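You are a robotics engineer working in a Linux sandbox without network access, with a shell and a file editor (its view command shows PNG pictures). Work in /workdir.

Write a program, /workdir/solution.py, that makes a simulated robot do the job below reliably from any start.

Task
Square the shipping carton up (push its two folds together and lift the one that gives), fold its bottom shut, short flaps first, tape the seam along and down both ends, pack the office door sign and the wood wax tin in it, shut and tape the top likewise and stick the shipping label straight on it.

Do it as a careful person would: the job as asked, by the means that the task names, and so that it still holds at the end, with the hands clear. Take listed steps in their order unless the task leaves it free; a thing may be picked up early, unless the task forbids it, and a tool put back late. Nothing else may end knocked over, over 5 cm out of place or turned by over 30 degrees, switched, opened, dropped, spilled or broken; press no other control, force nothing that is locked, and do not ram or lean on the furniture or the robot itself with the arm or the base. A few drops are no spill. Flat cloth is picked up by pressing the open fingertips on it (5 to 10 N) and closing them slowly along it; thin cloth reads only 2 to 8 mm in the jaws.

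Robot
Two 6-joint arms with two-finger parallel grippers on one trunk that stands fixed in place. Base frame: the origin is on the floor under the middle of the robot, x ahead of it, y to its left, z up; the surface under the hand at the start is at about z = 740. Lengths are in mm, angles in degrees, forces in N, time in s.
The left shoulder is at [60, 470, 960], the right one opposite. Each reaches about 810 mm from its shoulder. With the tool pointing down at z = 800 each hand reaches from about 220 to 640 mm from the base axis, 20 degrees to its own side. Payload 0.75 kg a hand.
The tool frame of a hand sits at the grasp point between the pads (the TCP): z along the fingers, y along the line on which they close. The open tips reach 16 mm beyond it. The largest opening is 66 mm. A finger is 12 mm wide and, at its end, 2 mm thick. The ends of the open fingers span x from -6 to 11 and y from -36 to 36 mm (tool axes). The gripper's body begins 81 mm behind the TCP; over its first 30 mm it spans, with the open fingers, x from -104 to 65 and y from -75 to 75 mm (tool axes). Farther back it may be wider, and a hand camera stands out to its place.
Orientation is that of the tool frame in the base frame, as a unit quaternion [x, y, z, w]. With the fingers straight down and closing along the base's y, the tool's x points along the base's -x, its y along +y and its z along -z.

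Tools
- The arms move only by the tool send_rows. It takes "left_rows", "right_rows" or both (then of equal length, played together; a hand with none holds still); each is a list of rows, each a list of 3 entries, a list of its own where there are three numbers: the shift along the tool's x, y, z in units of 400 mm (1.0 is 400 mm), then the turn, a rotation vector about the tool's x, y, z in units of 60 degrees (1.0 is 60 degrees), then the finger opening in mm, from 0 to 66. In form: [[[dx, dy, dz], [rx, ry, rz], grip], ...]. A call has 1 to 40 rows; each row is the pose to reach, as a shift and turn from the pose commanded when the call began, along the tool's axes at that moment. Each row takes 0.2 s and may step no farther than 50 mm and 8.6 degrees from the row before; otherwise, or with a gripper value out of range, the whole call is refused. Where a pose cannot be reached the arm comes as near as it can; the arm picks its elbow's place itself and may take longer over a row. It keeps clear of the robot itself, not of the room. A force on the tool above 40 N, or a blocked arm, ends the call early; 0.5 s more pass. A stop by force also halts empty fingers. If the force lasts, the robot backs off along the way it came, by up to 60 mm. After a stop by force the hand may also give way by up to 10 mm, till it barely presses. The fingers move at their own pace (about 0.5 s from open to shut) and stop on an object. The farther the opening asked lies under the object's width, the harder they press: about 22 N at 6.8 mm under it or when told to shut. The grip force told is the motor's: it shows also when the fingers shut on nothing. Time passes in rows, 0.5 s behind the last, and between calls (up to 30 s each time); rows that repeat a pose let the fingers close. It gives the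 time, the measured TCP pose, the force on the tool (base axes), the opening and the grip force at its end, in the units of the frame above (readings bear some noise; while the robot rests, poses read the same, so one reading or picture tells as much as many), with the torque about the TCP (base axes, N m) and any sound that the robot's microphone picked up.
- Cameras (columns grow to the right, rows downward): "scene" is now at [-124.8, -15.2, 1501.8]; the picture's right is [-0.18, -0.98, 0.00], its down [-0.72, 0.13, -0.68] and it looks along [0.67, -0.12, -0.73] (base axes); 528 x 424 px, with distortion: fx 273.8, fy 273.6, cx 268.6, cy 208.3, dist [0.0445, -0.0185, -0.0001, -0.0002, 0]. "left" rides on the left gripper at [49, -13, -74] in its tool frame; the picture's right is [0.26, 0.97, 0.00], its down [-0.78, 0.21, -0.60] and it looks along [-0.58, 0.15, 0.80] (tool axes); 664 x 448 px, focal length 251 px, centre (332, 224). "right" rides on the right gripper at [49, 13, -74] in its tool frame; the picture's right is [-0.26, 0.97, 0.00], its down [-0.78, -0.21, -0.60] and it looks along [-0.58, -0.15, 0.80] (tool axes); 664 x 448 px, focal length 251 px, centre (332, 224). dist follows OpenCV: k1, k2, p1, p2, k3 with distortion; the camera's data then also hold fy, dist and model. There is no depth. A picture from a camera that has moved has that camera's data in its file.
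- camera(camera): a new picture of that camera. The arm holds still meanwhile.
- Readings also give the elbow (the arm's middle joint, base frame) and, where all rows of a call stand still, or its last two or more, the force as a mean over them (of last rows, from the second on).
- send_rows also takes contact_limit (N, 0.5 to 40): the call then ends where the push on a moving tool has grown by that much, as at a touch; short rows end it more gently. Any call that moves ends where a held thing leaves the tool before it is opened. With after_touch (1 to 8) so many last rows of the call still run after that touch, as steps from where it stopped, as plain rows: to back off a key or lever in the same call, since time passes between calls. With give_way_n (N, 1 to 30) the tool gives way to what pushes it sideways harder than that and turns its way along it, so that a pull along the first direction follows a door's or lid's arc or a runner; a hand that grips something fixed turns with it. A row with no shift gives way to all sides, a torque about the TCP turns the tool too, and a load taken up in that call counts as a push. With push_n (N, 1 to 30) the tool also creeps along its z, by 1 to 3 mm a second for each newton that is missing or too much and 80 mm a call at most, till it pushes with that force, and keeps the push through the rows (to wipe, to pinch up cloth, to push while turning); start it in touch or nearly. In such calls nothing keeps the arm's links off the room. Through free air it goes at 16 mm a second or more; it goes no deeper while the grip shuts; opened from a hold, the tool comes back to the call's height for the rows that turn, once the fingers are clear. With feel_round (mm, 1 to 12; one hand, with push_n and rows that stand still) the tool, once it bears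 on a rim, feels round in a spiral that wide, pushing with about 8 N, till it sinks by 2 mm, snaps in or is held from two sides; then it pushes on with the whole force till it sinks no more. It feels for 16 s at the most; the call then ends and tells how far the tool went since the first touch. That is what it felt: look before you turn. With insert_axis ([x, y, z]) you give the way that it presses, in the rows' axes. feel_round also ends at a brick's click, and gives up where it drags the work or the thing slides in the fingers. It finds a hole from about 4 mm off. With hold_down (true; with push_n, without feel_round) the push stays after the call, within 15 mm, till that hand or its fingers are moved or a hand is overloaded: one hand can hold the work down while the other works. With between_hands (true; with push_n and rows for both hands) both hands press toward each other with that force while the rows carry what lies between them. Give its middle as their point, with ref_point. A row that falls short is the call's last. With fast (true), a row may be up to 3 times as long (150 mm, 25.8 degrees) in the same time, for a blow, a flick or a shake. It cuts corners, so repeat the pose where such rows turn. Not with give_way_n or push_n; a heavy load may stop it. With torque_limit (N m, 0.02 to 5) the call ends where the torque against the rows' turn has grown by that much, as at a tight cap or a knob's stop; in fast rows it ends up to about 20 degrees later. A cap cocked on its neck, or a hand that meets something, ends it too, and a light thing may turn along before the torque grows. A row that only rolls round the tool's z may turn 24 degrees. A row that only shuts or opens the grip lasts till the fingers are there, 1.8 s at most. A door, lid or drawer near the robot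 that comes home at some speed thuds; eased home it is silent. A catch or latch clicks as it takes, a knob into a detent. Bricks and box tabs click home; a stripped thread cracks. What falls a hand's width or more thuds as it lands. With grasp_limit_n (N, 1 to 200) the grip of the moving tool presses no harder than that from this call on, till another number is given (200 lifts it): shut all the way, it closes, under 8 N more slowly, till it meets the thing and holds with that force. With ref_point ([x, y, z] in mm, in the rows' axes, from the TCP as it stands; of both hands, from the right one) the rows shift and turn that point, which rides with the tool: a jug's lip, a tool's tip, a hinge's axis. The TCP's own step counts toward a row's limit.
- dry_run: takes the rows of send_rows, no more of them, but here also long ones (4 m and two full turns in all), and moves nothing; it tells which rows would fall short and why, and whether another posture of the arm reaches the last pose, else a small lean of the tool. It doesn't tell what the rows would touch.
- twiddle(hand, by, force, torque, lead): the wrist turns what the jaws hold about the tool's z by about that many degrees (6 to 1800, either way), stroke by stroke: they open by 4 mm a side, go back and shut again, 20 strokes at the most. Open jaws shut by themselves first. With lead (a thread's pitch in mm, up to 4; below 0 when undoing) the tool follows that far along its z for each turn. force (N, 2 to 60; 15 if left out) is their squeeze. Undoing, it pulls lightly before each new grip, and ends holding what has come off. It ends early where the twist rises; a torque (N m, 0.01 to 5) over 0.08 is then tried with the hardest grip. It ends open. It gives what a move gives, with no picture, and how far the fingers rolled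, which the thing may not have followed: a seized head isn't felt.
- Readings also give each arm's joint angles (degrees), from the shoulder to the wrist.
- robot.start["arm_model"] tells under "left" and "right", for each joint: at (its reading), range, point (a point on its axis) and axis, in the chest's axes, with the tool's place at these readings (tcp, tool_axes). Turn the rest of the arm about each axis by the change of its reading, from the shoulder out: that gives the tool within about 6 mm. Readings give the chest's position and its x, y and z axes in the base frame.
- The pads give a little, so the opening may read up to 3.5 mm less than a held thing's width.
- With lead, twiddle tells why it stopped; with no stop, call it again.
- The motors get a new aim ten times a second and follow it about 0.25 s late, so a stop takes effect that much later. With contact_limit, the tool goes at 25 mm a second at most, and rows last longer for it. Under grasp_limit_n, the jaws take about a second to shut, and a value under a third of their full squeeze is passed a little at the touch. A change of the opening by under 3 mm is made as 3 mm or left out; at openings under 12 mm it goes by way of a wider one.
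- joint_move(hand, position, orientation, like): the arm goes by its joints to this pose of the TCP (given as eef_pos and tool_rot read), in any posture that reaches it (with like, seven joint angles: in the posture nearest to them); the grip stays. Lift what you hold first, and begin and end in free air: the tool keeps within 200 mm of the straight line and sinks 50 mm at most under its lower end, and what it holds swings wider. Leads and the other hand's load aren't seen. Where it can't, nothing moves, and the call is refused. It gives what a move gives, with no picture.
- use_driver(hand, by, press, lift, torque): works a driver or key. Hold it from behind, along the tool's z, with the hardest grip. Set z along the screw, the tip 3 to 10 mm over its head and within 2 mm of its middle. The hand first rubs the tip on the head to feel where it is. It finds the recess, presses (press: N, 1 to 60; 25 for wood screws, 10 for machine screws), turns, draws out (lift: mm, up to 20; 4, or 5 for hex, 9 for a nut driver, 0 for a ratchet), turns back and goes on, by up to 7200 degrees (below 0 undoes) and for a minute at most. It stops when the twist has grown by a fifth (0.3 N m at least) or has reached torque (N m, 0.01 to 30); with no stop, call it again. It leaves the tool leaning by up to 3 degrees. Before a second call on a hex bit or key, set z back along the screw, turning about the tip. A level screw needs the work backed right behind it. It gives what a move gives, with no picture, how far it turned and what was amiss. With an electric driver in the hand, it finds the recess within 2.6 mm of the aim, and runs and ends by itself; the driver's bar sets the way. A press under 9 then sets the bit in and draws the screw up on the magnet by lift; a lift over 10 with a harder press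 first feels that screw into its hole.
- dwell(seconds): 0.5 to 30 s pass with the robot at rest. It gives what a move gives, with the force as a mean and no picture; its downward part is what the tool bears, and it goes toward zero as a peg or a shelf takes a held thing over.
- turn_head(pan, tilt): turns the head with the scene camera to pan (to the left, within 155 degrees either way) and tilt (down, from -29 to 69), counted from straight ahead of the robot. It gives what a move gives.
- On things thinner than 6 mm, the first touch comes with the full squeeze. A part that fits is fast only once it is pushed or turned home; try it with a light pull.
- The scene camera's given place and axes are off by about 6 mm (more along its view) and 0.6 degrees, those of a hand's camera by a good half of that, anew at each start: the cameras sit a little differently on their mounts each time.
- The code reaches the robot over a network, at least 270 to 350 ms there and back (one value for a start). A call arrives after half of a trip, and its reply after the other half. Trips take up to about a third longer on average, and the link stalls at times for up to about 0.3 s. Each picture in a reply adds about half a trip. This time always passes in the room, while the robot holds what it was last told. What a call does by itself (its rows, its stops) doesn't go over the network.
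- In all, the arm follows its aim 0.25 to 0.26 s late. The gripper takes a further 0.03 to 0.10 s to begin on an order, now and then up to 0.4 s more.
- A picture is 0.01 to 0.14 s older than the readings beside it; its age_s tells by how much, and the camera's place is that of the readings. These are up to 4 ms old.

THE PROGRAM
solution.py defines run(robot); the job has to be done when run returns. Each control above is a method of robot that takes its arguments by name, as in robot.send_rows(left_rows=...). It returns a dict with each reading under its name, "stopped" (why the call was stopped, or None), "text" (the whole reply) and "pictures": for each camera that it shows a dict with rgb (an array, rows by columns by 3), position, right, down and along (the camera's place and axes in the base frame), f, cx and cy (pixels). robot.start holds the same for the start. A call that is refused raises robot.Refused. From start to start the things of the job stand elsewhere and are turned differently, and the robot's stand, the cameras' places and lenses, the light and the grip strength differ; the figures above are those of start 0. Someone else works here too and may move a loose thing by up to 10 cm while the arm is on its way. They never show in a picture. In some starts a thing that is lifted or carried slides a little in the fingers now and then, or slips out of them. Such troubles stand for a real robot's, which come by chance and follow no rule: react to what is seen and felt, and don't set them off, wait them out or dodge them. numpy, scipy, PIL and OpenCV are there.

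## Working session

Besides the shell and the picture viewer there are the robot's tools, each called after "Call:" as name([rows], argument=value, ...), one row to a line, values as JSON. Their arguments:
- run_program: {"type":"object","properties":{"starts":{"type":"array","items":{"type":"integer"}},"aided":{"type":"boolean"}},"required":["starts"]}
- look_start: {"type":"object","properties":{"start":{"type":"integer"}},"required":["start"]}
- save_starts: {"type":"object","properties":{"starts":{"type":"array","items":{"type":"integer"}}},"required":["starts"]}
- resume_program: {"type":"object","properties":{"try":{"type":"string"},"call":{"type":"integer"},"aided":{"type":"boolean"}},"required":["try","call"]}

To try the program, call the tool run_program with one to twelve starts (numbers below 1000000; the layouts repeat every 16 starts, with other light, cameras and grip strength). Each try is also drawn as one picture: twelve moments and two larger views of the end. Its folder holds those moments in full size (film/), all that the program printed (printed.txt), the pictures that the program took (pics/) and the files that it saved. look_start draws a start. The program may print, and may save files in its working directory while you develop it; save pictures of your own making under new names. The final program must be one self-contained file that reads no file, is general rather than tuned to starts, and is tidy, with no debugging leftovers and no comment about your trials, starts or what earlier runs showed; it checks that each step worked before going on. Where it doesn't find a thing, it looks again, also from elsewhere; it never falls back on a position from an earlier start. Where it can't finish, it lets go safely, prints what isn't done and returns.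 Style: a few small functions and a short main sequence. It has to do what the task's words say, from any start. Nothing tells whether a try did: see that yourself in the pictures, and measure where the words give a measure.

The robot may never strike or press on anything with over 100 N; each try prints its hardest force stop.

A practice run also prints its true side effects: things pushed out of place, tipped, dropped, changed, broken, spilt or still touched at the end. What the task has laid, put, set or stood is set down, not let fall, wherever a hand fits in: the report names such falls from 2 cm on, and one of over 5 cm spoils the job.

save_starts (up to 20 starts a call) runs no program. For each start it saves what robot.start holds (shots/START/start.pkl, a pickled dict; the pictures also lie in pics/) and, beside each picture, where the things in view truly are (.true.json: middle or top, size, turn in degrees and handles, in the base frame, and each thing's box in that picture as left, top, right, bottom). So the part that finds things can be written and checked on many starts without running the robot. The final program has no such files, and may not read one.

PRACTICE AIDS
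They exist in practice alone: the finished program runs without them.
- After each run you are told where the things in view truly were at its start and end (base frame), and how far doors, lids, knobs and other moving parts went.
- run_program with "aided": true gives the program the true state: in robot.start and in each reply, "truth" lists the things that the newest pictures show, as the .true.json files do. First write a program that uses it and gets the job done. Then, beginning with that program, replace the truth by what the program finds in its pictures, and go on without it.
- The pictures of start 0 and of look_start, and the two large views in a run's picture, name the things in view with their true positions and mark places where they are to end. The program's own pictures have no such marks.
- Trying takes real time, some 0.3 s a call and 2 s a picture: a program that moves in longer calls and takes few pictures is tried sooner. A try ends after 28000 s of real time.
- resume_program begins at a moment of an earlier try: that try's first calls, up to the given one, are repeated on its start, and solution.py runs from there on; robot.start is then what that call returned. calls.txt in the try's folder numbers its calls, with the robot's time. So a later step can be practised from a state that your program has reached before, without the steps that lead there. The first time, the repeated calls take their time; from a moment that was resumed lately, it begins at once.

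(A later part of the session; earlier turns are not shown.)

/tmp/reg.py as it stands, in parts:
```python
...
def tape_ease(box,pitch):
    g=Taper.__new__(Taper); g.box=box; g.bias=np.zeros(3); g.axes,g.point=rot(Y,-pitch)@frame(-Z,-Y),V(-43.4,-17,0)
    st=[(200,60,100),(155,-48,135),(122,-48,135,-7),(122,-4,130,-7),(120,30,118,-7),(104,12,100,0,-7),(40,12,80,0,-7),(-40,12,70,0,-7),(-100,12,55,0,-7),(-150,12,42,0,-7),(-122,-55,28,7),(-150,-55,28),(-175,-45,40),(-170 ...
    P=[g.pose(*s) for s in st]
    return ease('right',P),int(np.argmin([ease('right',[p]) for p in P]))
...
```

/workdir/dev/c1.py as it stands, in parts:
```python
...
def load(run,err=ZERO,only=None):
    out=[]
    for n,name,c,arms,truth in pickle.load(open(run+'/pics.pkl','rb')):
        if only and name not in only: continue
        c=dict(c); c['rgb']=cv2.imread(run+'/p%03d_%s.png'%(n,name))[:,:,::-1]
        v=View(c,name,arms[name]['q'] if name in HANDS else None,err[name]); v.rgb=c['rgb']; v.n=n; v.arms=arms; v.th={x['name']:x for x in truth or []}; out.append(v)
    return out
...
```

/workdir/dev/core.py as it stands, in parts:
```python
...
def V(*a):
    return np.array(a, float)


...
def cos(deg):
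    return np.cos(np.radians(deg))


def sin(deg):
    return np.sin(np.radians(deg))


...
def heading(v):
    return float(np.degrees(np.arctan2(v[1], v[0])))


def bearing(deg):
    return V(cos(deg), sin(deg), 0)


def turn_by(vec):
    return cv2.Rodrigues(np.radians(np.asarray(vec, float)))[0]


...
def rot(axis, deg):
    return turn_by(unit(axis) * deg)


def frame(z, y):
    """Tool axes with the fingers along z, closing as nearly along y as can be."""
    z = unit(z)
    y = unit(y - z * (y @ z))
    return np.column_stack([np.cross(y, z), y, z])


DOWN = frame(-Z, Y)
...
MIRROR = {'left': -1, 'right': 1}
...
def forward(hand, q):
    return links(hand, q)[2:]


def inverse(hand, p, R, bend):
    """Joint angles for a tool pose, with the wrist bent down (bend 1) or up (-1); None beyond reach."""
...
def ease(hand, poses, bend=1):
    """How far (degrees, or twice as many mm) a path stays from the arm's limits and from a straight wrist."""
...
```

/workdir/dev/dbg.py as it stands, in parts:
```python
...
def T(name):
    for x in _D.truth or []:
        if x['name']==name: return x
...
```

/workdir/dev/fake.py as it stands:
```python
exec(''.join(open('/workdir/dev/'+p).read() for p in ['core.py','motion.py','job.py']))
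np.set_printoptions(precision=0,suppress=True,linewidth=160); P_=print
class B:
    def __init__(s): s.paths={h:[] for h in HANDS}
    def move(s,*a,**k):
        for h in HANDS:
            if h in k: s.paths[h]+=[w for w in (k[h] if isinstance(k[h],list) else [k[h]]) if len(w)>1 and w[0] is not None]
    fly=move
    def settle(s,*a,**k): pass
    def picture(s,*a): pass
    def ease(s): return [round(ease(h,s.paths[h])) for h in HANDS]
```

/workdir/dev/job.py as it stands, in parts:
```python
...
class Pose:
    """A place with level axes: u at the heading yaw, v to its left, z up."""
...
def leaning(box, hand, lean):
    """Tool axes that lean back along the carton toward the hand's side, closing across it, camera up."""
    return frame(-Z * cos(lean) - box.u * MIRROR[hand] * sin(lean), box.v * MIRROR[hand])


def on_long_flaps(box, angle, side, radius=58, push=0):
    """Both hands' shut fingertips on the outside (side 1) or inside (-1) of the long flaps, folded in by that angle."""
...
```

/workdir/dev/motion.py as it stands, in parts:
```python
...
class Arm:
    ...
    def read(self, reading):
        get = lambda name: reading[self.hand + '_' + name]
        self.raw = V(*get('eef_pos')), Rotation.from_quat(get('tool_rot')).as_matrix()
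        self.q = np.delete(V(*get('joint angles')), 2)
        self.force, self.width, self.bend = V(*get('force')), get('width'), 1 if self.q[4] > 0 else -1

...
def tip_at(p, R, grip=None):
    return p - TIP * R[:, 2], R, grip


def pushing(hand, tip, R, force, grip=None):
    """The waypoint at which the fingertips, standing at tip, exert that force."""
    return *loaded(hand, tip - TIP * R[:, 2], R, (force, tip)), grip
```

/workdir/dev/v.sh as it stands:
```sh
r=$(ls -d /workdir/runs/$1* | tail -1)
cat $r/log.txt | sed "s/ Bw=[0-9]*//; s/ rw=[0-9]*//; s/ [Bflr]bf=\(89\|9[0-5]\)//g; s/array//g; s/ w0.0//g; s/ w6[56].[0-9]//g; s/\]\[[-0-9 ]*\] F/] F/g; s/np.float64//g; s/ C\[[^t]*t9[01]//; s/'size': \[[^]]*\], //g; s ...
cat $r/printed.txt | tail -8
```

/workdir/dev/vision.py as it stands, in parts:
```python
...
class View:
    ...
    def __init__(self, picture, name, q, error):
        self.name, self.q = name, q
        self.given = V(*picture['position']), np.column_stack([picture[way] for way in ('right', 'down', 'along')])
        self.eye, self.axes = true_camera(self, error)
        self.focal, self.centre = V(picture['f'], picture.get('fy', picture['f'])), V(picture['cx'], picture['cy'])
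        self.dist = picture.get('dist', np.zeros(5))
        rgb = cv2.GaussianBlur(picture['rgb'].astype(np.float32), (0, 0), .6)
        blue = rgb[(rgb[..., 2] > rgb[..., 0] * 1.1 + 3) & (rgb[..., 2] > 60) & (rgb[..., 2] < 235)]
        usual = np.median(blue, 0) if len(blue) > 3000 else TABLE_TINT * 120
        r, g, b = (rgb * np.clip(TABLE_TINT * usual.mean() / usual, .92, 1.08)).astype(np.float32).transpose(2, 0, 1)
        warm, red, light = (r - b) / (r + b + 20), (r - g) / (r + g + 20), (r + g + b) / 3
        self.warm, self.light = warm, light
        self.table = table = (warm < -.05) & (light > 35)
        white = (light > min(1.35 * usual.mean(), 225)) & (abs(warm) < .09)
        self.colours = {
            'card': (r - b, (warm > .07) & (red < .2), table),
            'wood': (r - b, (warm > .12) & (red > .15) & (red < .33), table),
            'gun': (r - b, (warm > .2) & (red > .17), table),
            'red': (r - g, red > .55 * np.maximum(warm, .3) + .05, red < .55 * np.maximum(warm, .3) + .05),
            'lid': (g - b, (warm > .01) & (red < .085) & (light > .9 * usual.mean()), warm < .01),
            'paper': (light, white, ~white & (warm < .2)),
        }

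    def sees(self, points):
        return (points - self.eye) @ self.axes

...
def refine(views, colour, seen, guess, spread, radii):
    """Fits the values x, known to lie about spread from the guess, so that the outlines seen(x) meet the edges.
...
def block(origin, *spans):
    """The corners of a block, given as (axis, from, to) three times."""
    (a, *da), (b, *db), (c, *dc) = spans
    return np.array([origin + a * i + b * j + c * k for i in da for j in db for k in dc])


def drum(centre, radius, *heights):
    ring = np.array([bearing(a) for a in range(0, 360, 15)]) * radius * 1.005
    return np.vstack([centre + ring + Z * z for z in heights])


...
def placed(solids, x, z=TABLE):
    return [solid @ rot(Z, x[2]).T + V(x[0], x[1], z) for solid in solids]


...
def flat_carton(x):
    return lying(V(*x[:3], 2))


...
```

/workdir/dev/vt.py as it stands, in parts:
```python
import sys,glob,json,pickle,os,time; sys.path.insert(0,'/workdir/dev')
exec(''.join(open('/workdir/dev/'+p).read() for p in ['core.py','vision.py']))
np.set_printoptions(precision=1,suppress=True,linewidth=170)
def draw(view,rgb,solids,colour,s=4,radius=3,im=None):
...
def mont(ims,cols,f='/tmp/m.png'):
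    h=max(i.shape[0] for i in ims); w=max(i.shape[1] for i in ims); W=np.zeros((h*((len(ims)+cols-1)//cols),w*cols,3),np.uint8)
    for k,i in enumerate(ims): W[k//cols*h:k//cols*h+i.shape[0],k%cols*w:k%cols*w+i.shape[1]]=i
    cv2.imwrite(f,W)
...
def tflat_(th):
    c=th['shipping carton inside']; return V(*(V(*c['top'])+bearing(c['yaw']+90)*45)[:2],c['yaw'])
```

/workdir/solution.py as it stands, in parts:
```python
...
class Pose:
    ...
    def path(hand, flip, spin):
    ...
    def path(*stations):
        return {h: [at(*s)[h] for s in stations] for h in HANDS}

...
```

View /tmp/m.png

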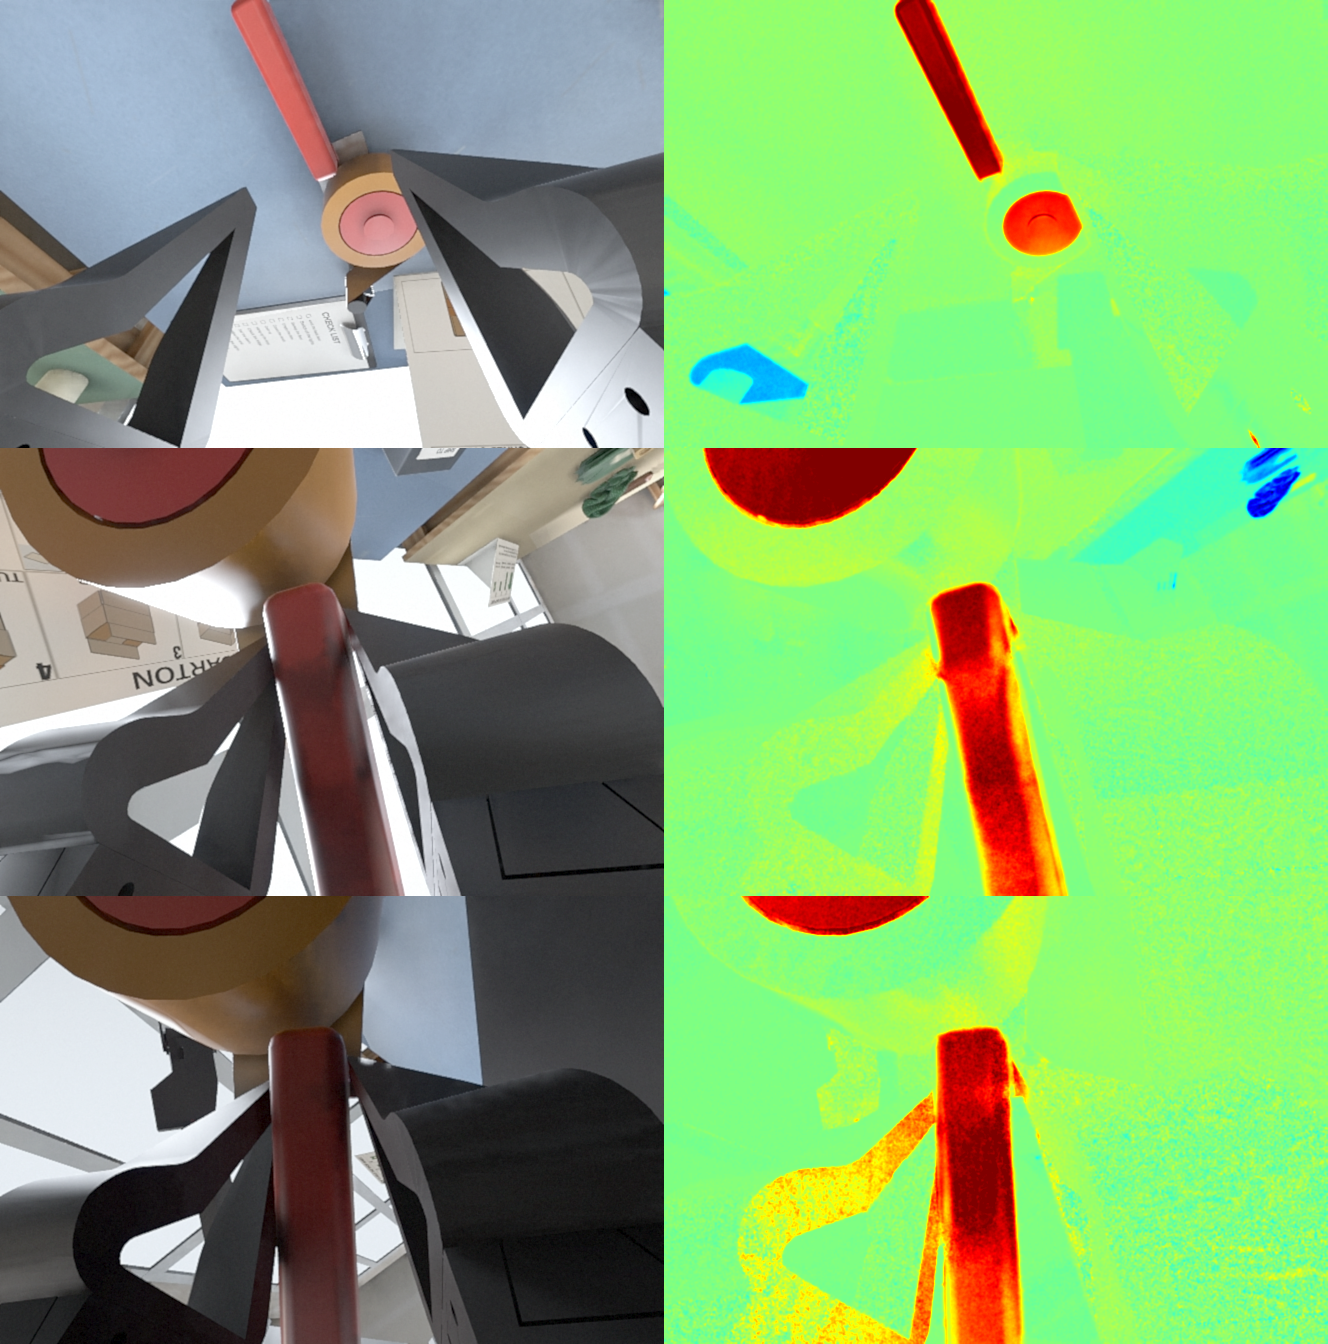

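```bash
cd /workdir/dev; python3 - <<'EOF'
s=open('vision.py').read()
s=s.replace("""            'red': (r - g, red > .55 * np.maximum(warm, .3) + .05, red < .55 * np.maximum(warm, .3) + .05),
""","""            'red': (rosy * 200, rosy > .19, rosy < .19),
""").replace("""        self.warm, self.light = warm, light
""","""        rosy = (r - 2 * g + b) / (r + g + 30)
        self.warm, self.light = warm, light
""")
open('vision.py','w').write(s)
EOF
cat > c6.py <<'EOF'
from c1 import *
err=pickle.load(open('/tmp/err9.pkl','rb')); ims=[]; D=[]
def tool(v):
    a=v.arms['right']; e=err['right']; p,R=forward('right',inverse('right',*a['raw'],1 if a['q'][4]>0 else -1)+e[6:12]); return p+e[12:],R
def gun_parts(y):
    r,top,h0,h1,z0,z1,end,hx,hy,tail=y; c=3
    return [drum(V(hx,hy,0),r,top),np.vstack([block(0,(X,tail,end),(Y,h0+c*k,h1-c*k),(Z,z0+c-c*k,z1-c+c*k)) for k in(0,1)])]
def held(parts,x,p,R):
    A=rot(Y,-x[0])@frame(-Z,-Y)
    return [p+(s-V(x[1],-17+x[3],x[2]))@turn_by(V(x[5],0,x[4])).T@A@R.T for s in parts]
for run in ('043','045','052','058','059','060'):
    for v in load('../runs/%s_start9'%run,err,['right','scene']):
        g=v.th.get('red tape gun')
        if not g or 'handles' not in g or not 10<v.arms['right']['width']<26: continue
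        p,R=tool(v); C=R.T@(V(*g['centre'])+V(-2,2.5,0)-p); H=R.T@(V(*g['handles'][0])+V(-2,2.5,0)-p); d=C-H
        pitch=np.degrees(np.arctan2(d[2],d[0])); A=rot(Y,-pitch)@frame(-Z,-Y); dd=A@d; tw=heading(dd)-10.7; q=-(rot(Z,-tw)@A@C); D.append((v,p,R,V(pitch,q[0],q[2],q[1]+17,tw,0),run))
y0=V(36,25,-28,-6,-17,17,-28,37,7.5,-153)
sub=[d for d in D if d[0].name=='right']; v0=load('../runs/058_start9',err,['right'])[0]; g=v0.th['red tape gun']; g0=V(*g['centre'][:2],g['yaw'])+V(-2,2.5,0)
def seen(y): return [[v0.sees(s) for s in placed(gun_parts(y[:10]),g0+y[10:13],769)]]+[[v.sees(s) for s in held(gun_parts(y[:10]),t+y[13+6*k:19+6*k],p,R)] for k,(v,p,R,t,_) in enumerate(sub)]
y,c=refine([v0]+[d[0] for d in sub],'red',seen,np.r_[y0,np.zeros(3+6*len(sub))],[5]*10+[1,1,.5]+[.6,1,1,1,.6,2]*len(sub),(30,20,10,5,3)); print(y[:13],c); print(y[13:].reshape(-1,6)); y=y[:10]
for v,p,R,t,run in D:
    x,c=refine([v],'red',lambda x:[[v.sees(s) for s in held(gun_parts(y),x,p,R)]],V(40,-43.4,-2,0,0,0),(12,8,8,1.5,5,2),(60,40,25,12,6,3) if v.name=='right' else (10,6,3,2))
    print(run,v.n,v.name,t,x-t,c); ims.append(draw(v,v.rgb,held(gun_parts(y),x,p,R),'red',s=280))
mont(ims,7)
EOF
python3 c6.py
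```

```text
[  38.7   21.1  -28.7   -9.1  -13.8   12.7  -22.7   40.6    9.4 -152.3    2.1   -0.2    0.1] [106, 114, 121, 98, 103, 116, 116, 93, 73]
[[-0.6  1.4  0.7 -0.4  0.2 -0.1]
 [ 0.1  1.   0.1 -1.5 -0.3  0.2]
 [-0.2 -0.1 -0.1 -0.1  0.3  1.1]
 [-0.3 -0.7 -1.   1.9  0.5  3. ]
 [-0.6  1.   1.4 -0.4  0.7  0.6]
 [ 0.4 -0.2  0.7 -1.5  0.1  1. ]
 [-0.  -0.1  0.4 -0.9  0.5  1.8]
 [-0.1 -0.6 -0.7  2.5 -0.3  1.6]]
043 182 scene [ 51.3 -45.3  -6.4  -4.3   0.1   0. ] [0.9 1.9 1.5 4.3 0.1 0.1] [29]
043 184 scene [ 51.6 -42.9  -6.   -3.9  -0.4   0. ] [-1.5 -1.  -1.7  3.8 -0.1 -0.4] [40]
043 190 scene [ 50.2 -48.4  -7.7  -5.4  -0.4   0. ] [-0.7 10.2 -4.5  5.   0.5 -0.7] [42]
045 209 scene [ 50.7 -50.6  -4.7   1.6   4.8   0. ] [ 3.8  2.8 -3.9 -1.4 -6.6  1.3] [53]
052 380 scene [ 48.8 -47.4  -9.3   1.2  -0.1   0. ] [ 0.3  0.3 -3.7 -1.2 -3.4  1. ] [47]
058 383 scene [ 37.3 -41.6   0.8   0.9   0.1   0. ] [ 0.9  0.7 -3.1 -0.9 -2.8  1.1] [49]
058 387 right [ 39.8 -42.7  -1.4  -3.7   0.2   0. ] [-2.8  0.4  2.8 -0.6  0.  -0.4] [121]
058 389 right [ 39.8 -41.2  -2.   -3.4  -0.    0. ] [ 0.6  1.4 -0.6 -1.3 -0.3  0.2] [118]
058 395 scene [ 39.6 -42.6  -1.1  -4.4  -5.1   0. ] [ 1.2  3.5 -4.1  4.2  4.5  0.1] [31]
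058 396 right [ 39.6 -42.6  -1.1  -4.4  -5.1   0. ] [-0.7 -0.3  0.3 -0.1  0.3  1. ] [106]
058 411 scene [ 37.3 -42.4  -0.   -6.3  -9.9   0. ] [-1.3 -9.3  5.4  5.8  3.6  0.5] [32]
058 412 right [ 37.3 -42.6  -0.   -5.9  -9.3   0. ] [-2.1 -1.4  0.6  1.9  0.5  3.1] [104]
060 387 right [ 33.8 -40.7  -0.5  -4.5  -0.3   0. ] [-1.7  0.6  2.4 -0.5  0.5  0.4] [121]
060 389 right [ 33.7 -38.5  -0.9  -3.4  -0.3   0. ] [-0.5 -0.8  1.8 -1.6  0.2  0.9] [108]
060 395 scene [ 33.6 -40.1   0.2  -3.9  -4.9   0. ] [ 0.6  5.1 -3.3  3.6  3.2 -0.2] [28]
060 396 right [ 33.6 -40.1   0.2  -3.9  -4.9   0. ] [-1.1 -0.5  1.4 -0.9  0.4  1.6] [92]
060 411 scene [ 30.1 -40.4   1.8  -6.  -11.3   0. ] [-0.6 -7.2  4.1  5.7  2.2  0.6] [30]
060 412 right [ 30.5 -40.5   1.5  -5.9 -11.1   0. ] [-4.3 -1.5  1.8  2.9 -0.5  1.4] [96]
```

View /tmp/m.png

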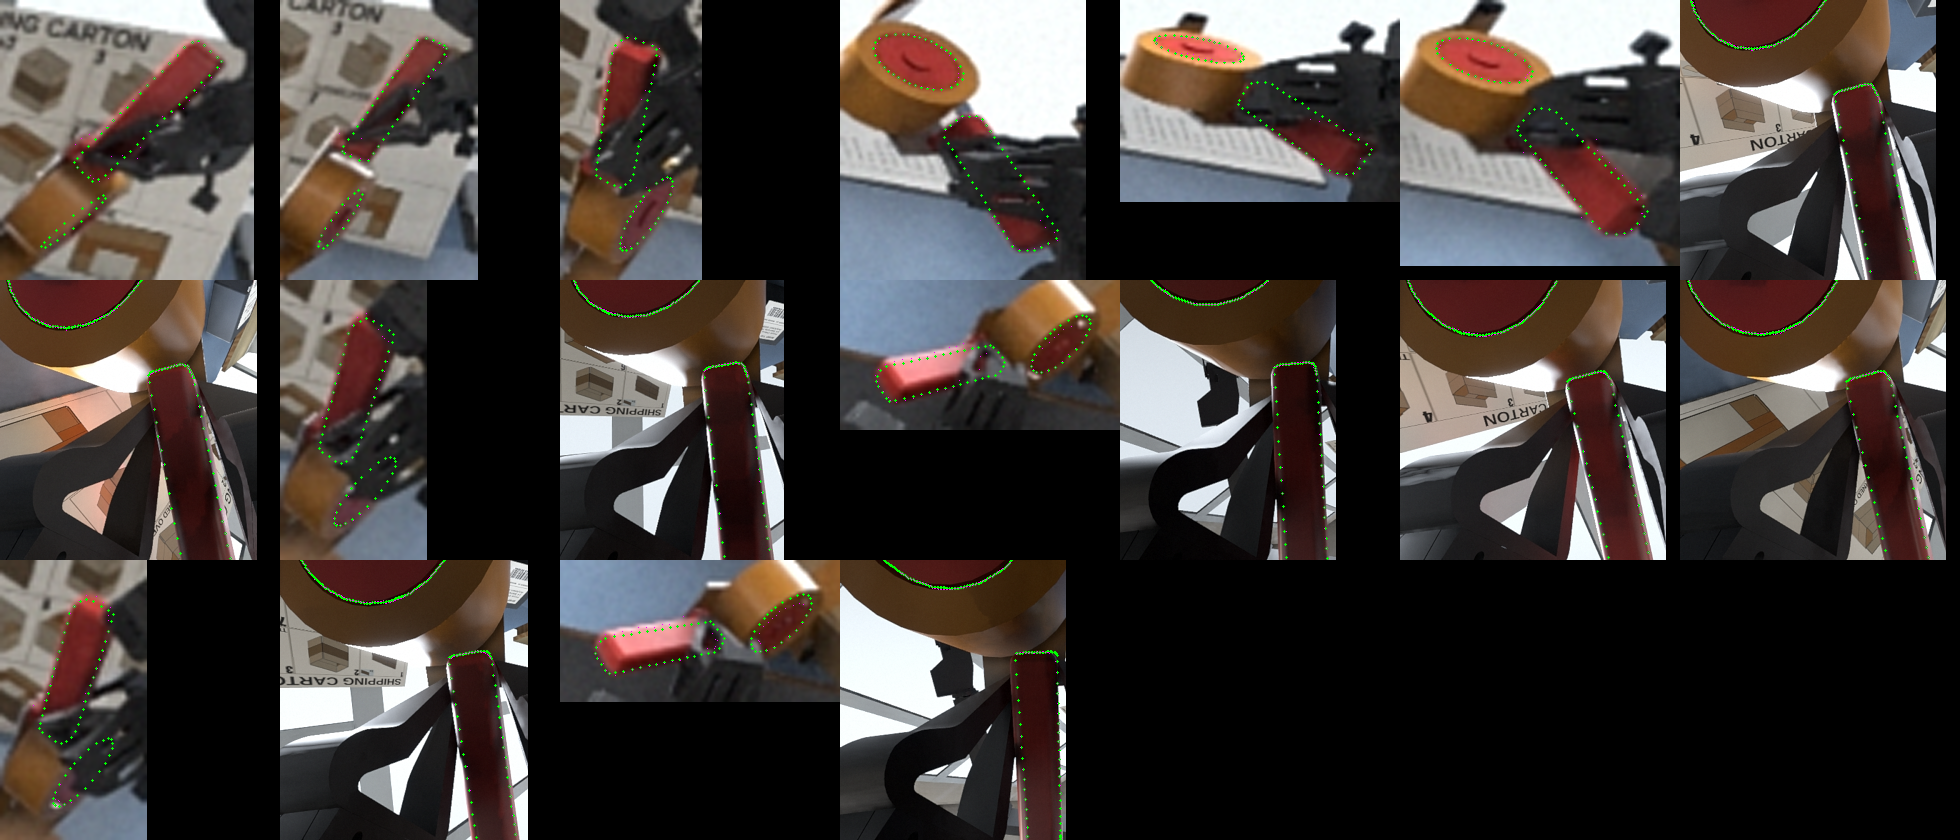

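```bash
cd /workdir/dev; sed -i "s/'gun': (r - b, (warm > .2) & (red > .17), table),/'gun': (r - b, (warm > .2) \& (red > .17), warm < .15),/" vision.py
cat > c7.py <<'EOF'
exec(open('c6.py').read().split('y0=V(')[0])
red=gun_parts(V(38.7,21.1,-28.2,-8.6,-13.8,12.7,-22,41.5,9.4,-152))
def whole(y): return [drum(V(y[0],y[1],0),y[2],y[3],y[4]),np.vstack([block(0,(X,y[5],-22),(Y,y[6]+3*k,y[7]-3*k),(Z,y[8]+3-3*k,y[9]-3+3*k)) for k in(0,1)])]
y0=V(41,9,55,-24,24,-153,-28.5,-7,-15,15)
sub=[d for d in D if d[0].name=='scene']; tab=[]
for s in (6,8,9,12):
    e=pickle.load(open('/tmp/err%d.pkl'%s,'rb')); vs=load('../runs/063_start%d'%s,e); th={}
    for v in vs: th.update(v.th)
    f,_=refine(vs[:1],'card',lambda x:[[vs[0].sees(q) for q in flat_carton(x)]],tflat_(th),(15,15,5),(4,3,2)); g=th['red tape gun']; t=tflat_(th); dy=f[2]-t[2]
    g0=V(*(f[:2]+(rot(Z,dy)@V(*(V(*g['centre'][:2])-t[:2]),0))[:2]),g['yaw']+dy)
    tab+=[(v,g0) for v in vs if v.name!='left']
def seen(y): return [[v.sees(s) for s in placed(whole(y),g,769)] for v,g in tab]+[[v.sees(s) for s in held(whole(y),t,p,R)] for v,p,R,t,_ in sub]
y,c=refine([t[0] for t in tab]+[d[0] for d in sub],'gun',seen,y0,[4]*10,(6,4,3,2)); print(y,c)
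rng=np.random.default_rng(0)
for v,p,R,t,run in sub:
  o=[]
  for k in range(3):
    x0=t+rng.normal(size=6)*V(2.5,1.5,2,1.5,1,1)
    x,c=refine([v],'gun',lambda x:[[v.sees(s) for s in held(whole(y),x,p,R)]],x0,(3,3,3,3,2,2),(5,3,2,2))
    roller=lambda x:held([V(141.5,-50.5,0)[None]],x,p,R)[0][0]
    o.append((rot(Y,-t[0])@frame(-Z,-Y))@R.T@(roller(x)-roller(t)))
  print(run,v.n,*o,c); ims.append(draw(v,v.rgb,held(whole(y),x,p,R),'gun',s=280))
mont(ims,5)
EOF
python3 c7.py
```

```text
[  37.2    8.4   53.5  -23.3   25.3 -150.   -28.    -6.3  -15.4   16.9] [71, 56, 0, 0, 0, 83, 0, 82, 60, 67, 61, 10, 0, 0, 4, 39, 16, 15, 30, 59, 59, 18, 0, 0, 10, 88, 10, 35, 84, 56, 69, 58, 0, 0, 43, 78, 19, 36, 24, 67, 12, 31, 21, 50, 23, 49, 14, 22, 15, 27]
043 182 [-1.6 -0.5 -3.4] [-2.2  1.3 -1.4] [-1.5 -2.6  6.3] [36]
043 184 [-2.6 -3.   3.3] [-1.6  1.3  2.3] [-1.1 -0.   3.8] [38]
043 190 [-1.7 -5.   0.3] [-1.8  4.9 -3.9] [-1.8  2.7 -2.7] [28]
045 209 [ 0.6 -1.8 -4.4] [ 1.6 -0.8 -4.7] [-1.  -1.1 -6. ] [55]
052 380 [ 1.5 -1.7 -1.8] [-1.9 -2.   0.4] [ 0.4 -4.1 -1.2] [31]
058 383 [-1.5  0.4 -0.8] [-0.2  1.9 -0.7] [ 0.9 -0.9 -1.9] [52]
058 395 [ 0.3 -0.1 15.5] [ 2.3  3.1 -3. ] [-0.9  2.3 -1.6] [15]
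058 411 [-1.   1.4  2.1] [-0.8  1.2 -3.4] [-0.2  2.   2.8] [21]
060 395 [-1.  -3.1  3.1] [-0.7 -0.4  3.8] [0.4 4.1 0.6] [15]
060 411 [ 1.4  0.5 -1.6] [-0.5  0.8 -4.2] [-3.1 -5.4 -0.5] [24]
```

```bash
cd /workdir; sh dev/v.sh 060 150 | grep -v "^ *{" | head -75 | sed 's/ [a-zA-Z]*[ft]f=-\?[0-9]*//g'; sed -n '/^def run/,/^RESUME/p' runs/061_start9/solution.py | grep -v ^RESUME | cut -c1-260; python3 - <<'EOF'
import sys; sys.path.insert(0,'/workdir/dev')
import glob,cv2
im=cv2.imread('/workdir/runs/060_start9/p395_scene.png'); print(im.shape)
EOF
```

```text
[359. -76. 847.] -39.0
#384 834s R[ 518 -367 1044] e[ -2  -6 -20] F[-3 -1 -4] w21.7 
#385 839s R[ 564 -260 1070] e[  2  -7 -23] F[-4 -2 -4] w21.7 
#386 840s R[ 567 -250 1073] e[  2  -7 -24] F[-4 -1 -4] w21.7 
#388 843s R[ 594 -273  903] e[ -6  -2 -22] F[-5  0 -4] w21.7 
    roller [150.6  -3.7 -45.8] [ 32.6 -41.3   1.9]
   ! heard: rip
#390 847s R[ 575 -252  897] e[ 10 -24 -30] F[ 8 -4 -7] w21.7 
    roller [117.2  -0.2 -43. ] [ 33.1 -40.6   1.8]
   ! heard: rip
#391 849s R[ 568 -244  946] e[ 12 -22 -32] F[ 7 -2 -5] w22.0 
    roller [114.4   2.1  -5.7] [ 33.  -40.1   2. ]
   ! heard: rip
#392 852s R[ 536 -209  995] e[  5  -5 -29] F[ 5  1 -5] w22.0 
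    roller [88.   3.5 17.7] [ 33.5 -40.7   1.7]
#393 855s R[ 494 -186 1024] e[  5   1 -10] F[4 2 3] w22.4 
    roller [104.5  -2.2   4.4] [ 35.2 -43.1   0.9]
   ! heard: rip, rip, rip
#394 860s R[ 400 -108 1039] e[ 9 -3 -7] F[3 1 5] w22.4 
    roller [48.4 -1.   5.4] [ 34.5 -40.9   1.3]
#397 864s L[307  50 913] e[-18 -13   2] F[ 1 -4 -1] w44.1 
#398 871s L[345  56 882] e[-5  3 -9] F[-2  3  1] 
#399 878s L[363  28 873] e[ -6   3 -10] F[-3  3  0] 
#400 882s L[390 -11 891] e[ -6   2 -12] F[-4  4  1] 
#401 883s L[395 -15 896] e[ -6   1 -12] F[-4  3  0] 
#402 884s L[399 -19 865] e[ 3  4 -7] F[0 1 2] 
#403 885s L[394 -22 864] e[-2  1 -8] F[1 0 1] 
#404 888s L[392 -19 848] e[ 3 -7 22] F[-1  6 16] 
   ! heard: rip, rip
#405 892s R[ 313  -39 1037] e[ 8 -6 -6] F[-1 -3  3] w21.7 
    roller [-29.6  -4.    6.2] [ 35.8 -39.6   0.7]
   ! heard: rip, rip, rip, rip
#406 897s R[ 233   31 1023] e[10 -4 -6] F[ 0 -4  2] w21.7 
    roller [-90.9   0.2   5.2] [ 35.5 -38.9   0.2]
#407 900s R[ 192   66 1002] e[11 -4 -6] F[ 1 -5  2] w21.7 
    roller [-109.5    1.2    3.8] [ 35.5 -38.1   0.3]
#408 901s R[178  71 994] e[  4  -2 -13] F[ 0 -3 -4] w21.7 
    roller [-125.    -3.9   -4.8] [ 35.5 -38.4   0. ]
   ! heard: rip
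#409 903s R[170  89 962] e[-12   2 -16] F[-3 -1 -3] w24.7 
    roller [-104.     4.8   -0.3] [ 31.7 -43.   -0.2]
   ! heard: rip, snap, rip
#410 906s R[165  90 908] e[-11   3 -10] F[-4  3 -3] w24.7 
    roller [-103.3    2.8  -47. ] [ 31.6 -42.1   0.2]
   ! heard: snap
#413 913s R[ 248   21 1090] e[  5   4 -25] F[ 1  6 -4] w23.6 
#414 914s L[390 -18 916] e[ -2   2 -21] F[-1  0 -3] 
#415 919s R[ 430 -184 1042] e[ -1   5 -25] F[ 1  3 -3] w22.0 
#416 924s R[ 475 -402 1024] e[  2  -1 -21] F[ 4  0 -4] w21.7 
#417 926s R[ 466 -468 1023] e[  0  -1 -20] F[ 4  0 -4] w21.7 
#418 929s R[ 461 -468  843] e[ -5   0 -10] F[ 1  0 -2] w21.7 
#419 933s R[ 469 -468  771] e[ 3 -1  6] F[-9  0 20] w21.7 
#420 935s R[ 464 -471  760] e[-2 -3 -5] F[0 0 1] w55.9 
#421 937s R[ 459 -469  877] e[ -7  -2 -16] F[ 0  0 -2] w55.9 
#422 943s L[ 264  355 1016] e[ 1 -2 -3] F[2 0 1] R[ 346 -406  955] e[ 1 -3 -6] F[ 3  0 -1] 
#423 947s L[ 231  399 1007] e[ 1 -1 -3] F[ 2 -2  1] R[ 233 -420 1007] e[ 3  0 -3] F[2 1 1] 
look 15.847389485217061 [ 516.  -198.8  881.9]
#425 953s R[ 455 -222  926] e[ -3  -1 -11] F[-5 -1  1] 
#426 956s R[ 512 -201  871] e[ -4  -2 -11] F[-4 -1  1] 
#428 958s R[ 517 -199  956] e[  1   0 -25] F[ 2  0 -2] 
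#429 964s R[ 286 -355 1018] e[ 4 -1 -4] F[2 0 1] 
#430 967s R[ 233 -420 1008] e[ 3  0 -2] F[2 1 2] 
[[-0.1 -0.3  0.9]
 [-1.   0.  -0.1]
 [-0.  -0.9 -0.3]] 27.1767138022608
#431 972s L[364 407 986] e[-4  4 -5] F[-2  2 -1] w30.0 
#432 978s L[454 273 962] e[-1  5 -6] F[-2  2  0] w30.0 
#433 982s L[441 140 902] e[-1  8 -9] F[-3  3  0] w30.0 
#434 983s L[441 135 812] e[-6  4 -8] F[-3  2  2] w30.0 
#435 984s L[446 132 816] e[ 0  0 -4] F[-1  1  1] w30.0 
#436 986s L[446 131 817] e[ 0 -1 -3] F[ 1 -1 -1] w30.0 
#437 987s L[447 131 819] e[ 1 -1 -2] F[ 1 -3 -2] w30.0 
#439 989s L[487 125 828] e[ 1 -1  7] F[-3  2  2] w30.0 
#440 990s L[488 124 822] e[ 2 -2  2] F[-1  0  2] w30.0 
#441 991s L[487 125 822] e[ 1 -1  1] F[0 0 1] w30.0 
def run(robot):
    b=begin(robot); box=tbox(847,-40); P_(box.o,box.yaw)
    def pic(*n):
        for c in n: b.picture(c)
        P_(T('shipping label'))
    L=Pose(*box(-8,32)[:2],box.yaw,847)
    def at(h,pitch,back=0):
        R=rot(L.v,pitch)@frame(bearing(L.yaw-27),-Z)
        return tip_at(L(57-np.sqrt(100**2-min(h,60)**2)-back,14,h),R)
    b.move(left=(b.left.aim[0]+Z*60,)); b.fly(left=at(110,15)); b.move(left=at(75,15)); b.settle('left'); pic('scene')
    for h,p in ((45,15),(25,20),(5,26)):
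        b.move(left=at(h,p),step=6); pic('scene')
    b.picture('left')
    R=leaning(box,'right',10)
    b.fly(right=tip_at(L(35,0,70),R,0)); b.move(right=tip_at(L(35,0,15),R)); b.settle('right',tolerance=3,tries=1); b.move(right=pushing('right',L(35,0,0),R,-Z*7),step=6); pic('scene')
    b.move(right=pushing('right',L(-5,0,0),R,-Z*7),step=8); pic('scene')
    b.move(left=(None,None,12),hold=1); pic('left')
    b.move(left=(b.left.aim[0]-bearing(L.yaw-27)*30+Z*3,),step=5); pic('left','scene')
    b.move(left=(b.left.aim[0]-bearing(L.yaw-27)*50+Z*60,),step=15); pic('left','scene')
    b.move(right=pushing('right',L(-50,0,0),R,-Z*7),step=8); pic('scene')
    b.move(right=tip_at(L(-50,0,90),R,66)); pic('right','scene')

(424, 528, 3)
```

```bash
cd /workdir; cat > /tmp/reg2.py <<'EOF'
exec(open('/tmp/reg.py').read().split("def left_ease")[0])
def olf(box,h,a,r,lean,push=0):
    v,z=75-r*sin(a)+6*cos(a),r*cos(a)+5*sin(a)
    return pushing(h,box(-10*MIRROR[h],-v*MIRROR[h],z-4),leaning(box,h,lean),(box.v*cos(a)*MIRROR[h]-Z*sin(a))*push,0)
def flap_ease(box,h):
    P=[olf(box,h,-20,130,45),olf(box,h,-42,68,28)]+[on_long_flaps(box,a,1,58,6)[h] for a in (-20,20,60,100)]
    if h=='left':
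        R = frame(-Z + bearing(box.yaw - 65), -bearing(box.yaw + 25))
        P+=[pushing('left', box(-55, 0, -3), leaning(box,'left',38), -Z * 14),tip_at(box(0,62,50),R),pushing('left',box(0,54,-3),R,-Z*14)]
    P+=[tip_at(box(146*MIRROR[h],0,112),leaning(box,h,12)),tip_at(box(74*MIRROR[h],0,-18),leaning(box,h,0)),tip_at(box(83*MIRROR[h],0,-51),leaning(box,h,-3))]
    E=[ease(h,[p]) for p in P]; return min(E),int(np.argmin(E))
for x in (335,355,375,395,410):
    O=[]
    for y in range(-160,-20,10):
        for yaw in range(-60,-25,3):
            r=[(*min(tape_ease(Pose(x,y,yaw,z),p) for p in (36,48)),*flap_ease(Pose(x,y,yaw,z),'left'),*flap_ease(Pose(x,y,yaw,z),'right')) for z in (847,921)]
            O.append((min(min(a[0],a[2],a[4]) for a in r),y,yaw,np.array(r).ravel()))
    O.sort(key=lambda o:-o[0]); print(x)
    for o in O[:4]: print('   %.1f'%o[0],*o[1:])
for z in (1010,1050,1080):
  for R in (DOWN,rot(Y,-20)@DOWN,rot(Y,-35)@DOWN): print(z,inverse('left',V(240,430,z),R,1),inverse('right',V(230,-490,z),R,1))
EOF
python3 /tmp/reg2.py
```

```text
335
   9.7 -80 -39 [10.  6. 14.  1. 29.  6. 10. 11. 11.  1. 13.  6.]
   9.1 -90 -39 [ 9.  6. 14.  1. 31.  6. 15. 11. 11. 10. 15.  6.]
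   8.3 -80 -36 [ 8.  6. 19. 11. 24.  6. 19.  0. 15. 10.  8.  6.]
   7.9 -90 -36 [ 8.  6. 16. 11. 27.  6. 20.  0. 10. 10. 11.  6.]
355
   7.2 -90 -39 [ 8.  6. 11.  1. 23.  6. 17. 11.  7. 10.  7.  6.]
   5.1 -80 -39 [ 9.  6. 11.  1. 21.  6. 12. 11.  8.  1.  5.  6.]
   4.5 -90 -42 [ 9. 11.  6.  1. 28.  6.  8. 11.  4.  1. 11.  6.]
   3.6 -100 -42 [ 9.  6.  7.  1. 30.  6. 13. 11.  4. 10. 14.  6.]
375
   2.2 -90 -42 [ 9.  6.  4.  1. 20.  6. 10. 11.  2.  1.  4.  6.]
   1.6 -80 -42 [ 7. 11.  3.  1. 17.  6.  5. 11.  2.  1.  2.  6.]
   -0.3 -90 -39 [ 8.  6.  9.  1. 15.  6. 11.  0.  3. 10. -0.  6.]
   -0.5 -70 -42 [ 3. 11.  2.  1. 15.  6. -0. 11.  1.  1. -1.  6.]
395
   -3.9 -90 -42 [ 9.  6.  1.  1. 11.  6. 10.  0. -1. 10. -4.  6.]
   -4.0 -90 -45 [ 4. 11. -3.  1. 16.  6.  1. 11. -4.  1.  0.  6.]
   -4.4 -100 -45 [ 8. 11. -3.  1. 18.  6.  6. 11. -4. 10.  2.  6.]
   -4.8 -80 -45 [-1. 11. -4.  1. 14.  6. -3. 11. -5.  1. -5.  6.]
410
   -5.6 -90 -45 [ 5. 11. -5.  1. 10.  6.  2. 11. -5.  1. -6.  6.]
   -6.9 -90 -48 [-4. 11. -7.  1. 14.  6. -4. 11. -7.  1. -2.  6.]
   -7.7 -80 -45 [-0. 11. -6.  1.  8.  6. -3. 11. -6.  1. -8.  6.]
   -8.0 -100 -45 [ 9. 11. -4.  1. 12.  6.  7. 11. -8. 10. -4.  6.]
1010 [ 13. -33. 130.  -0.  83.  13.] [ -7. -36. 131.   0.  85.  -7.]
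1010 [ 20. -48. 139.  -7.  70.  21.] [-11. -51. 141.   4.  71. -12.]
1010 [ 31. -58. 147. -20.  62.  36.] [-20. -63. 148.  13.  62. -23.]
1050 [ 13. -33. 122.  -0.  91.  13.] [ -7. -36. 124.   0.  92.  -7.]
1050 [ 20. -47. 131.  -7.  77.  20.] [-11. -51. 133.   4.  78. -11.]
1050 [ 31. -57. 139. -19.  68.  34.] [-20. -62. 140.  12.  68. -21.]
1080 [ 13. -33. 116.  -0.  97.  13.] [ -7. -36. 118.   0.  98.  -7.]
1080 [ 20. -46. 125.  -7.  82.  20.] [-11. -49. 126.   4.  83. -11.]
1080 [ 31. -56. 133. -18.  73.  32.] [-20. -60. 134.  12.  73. -20.]
```

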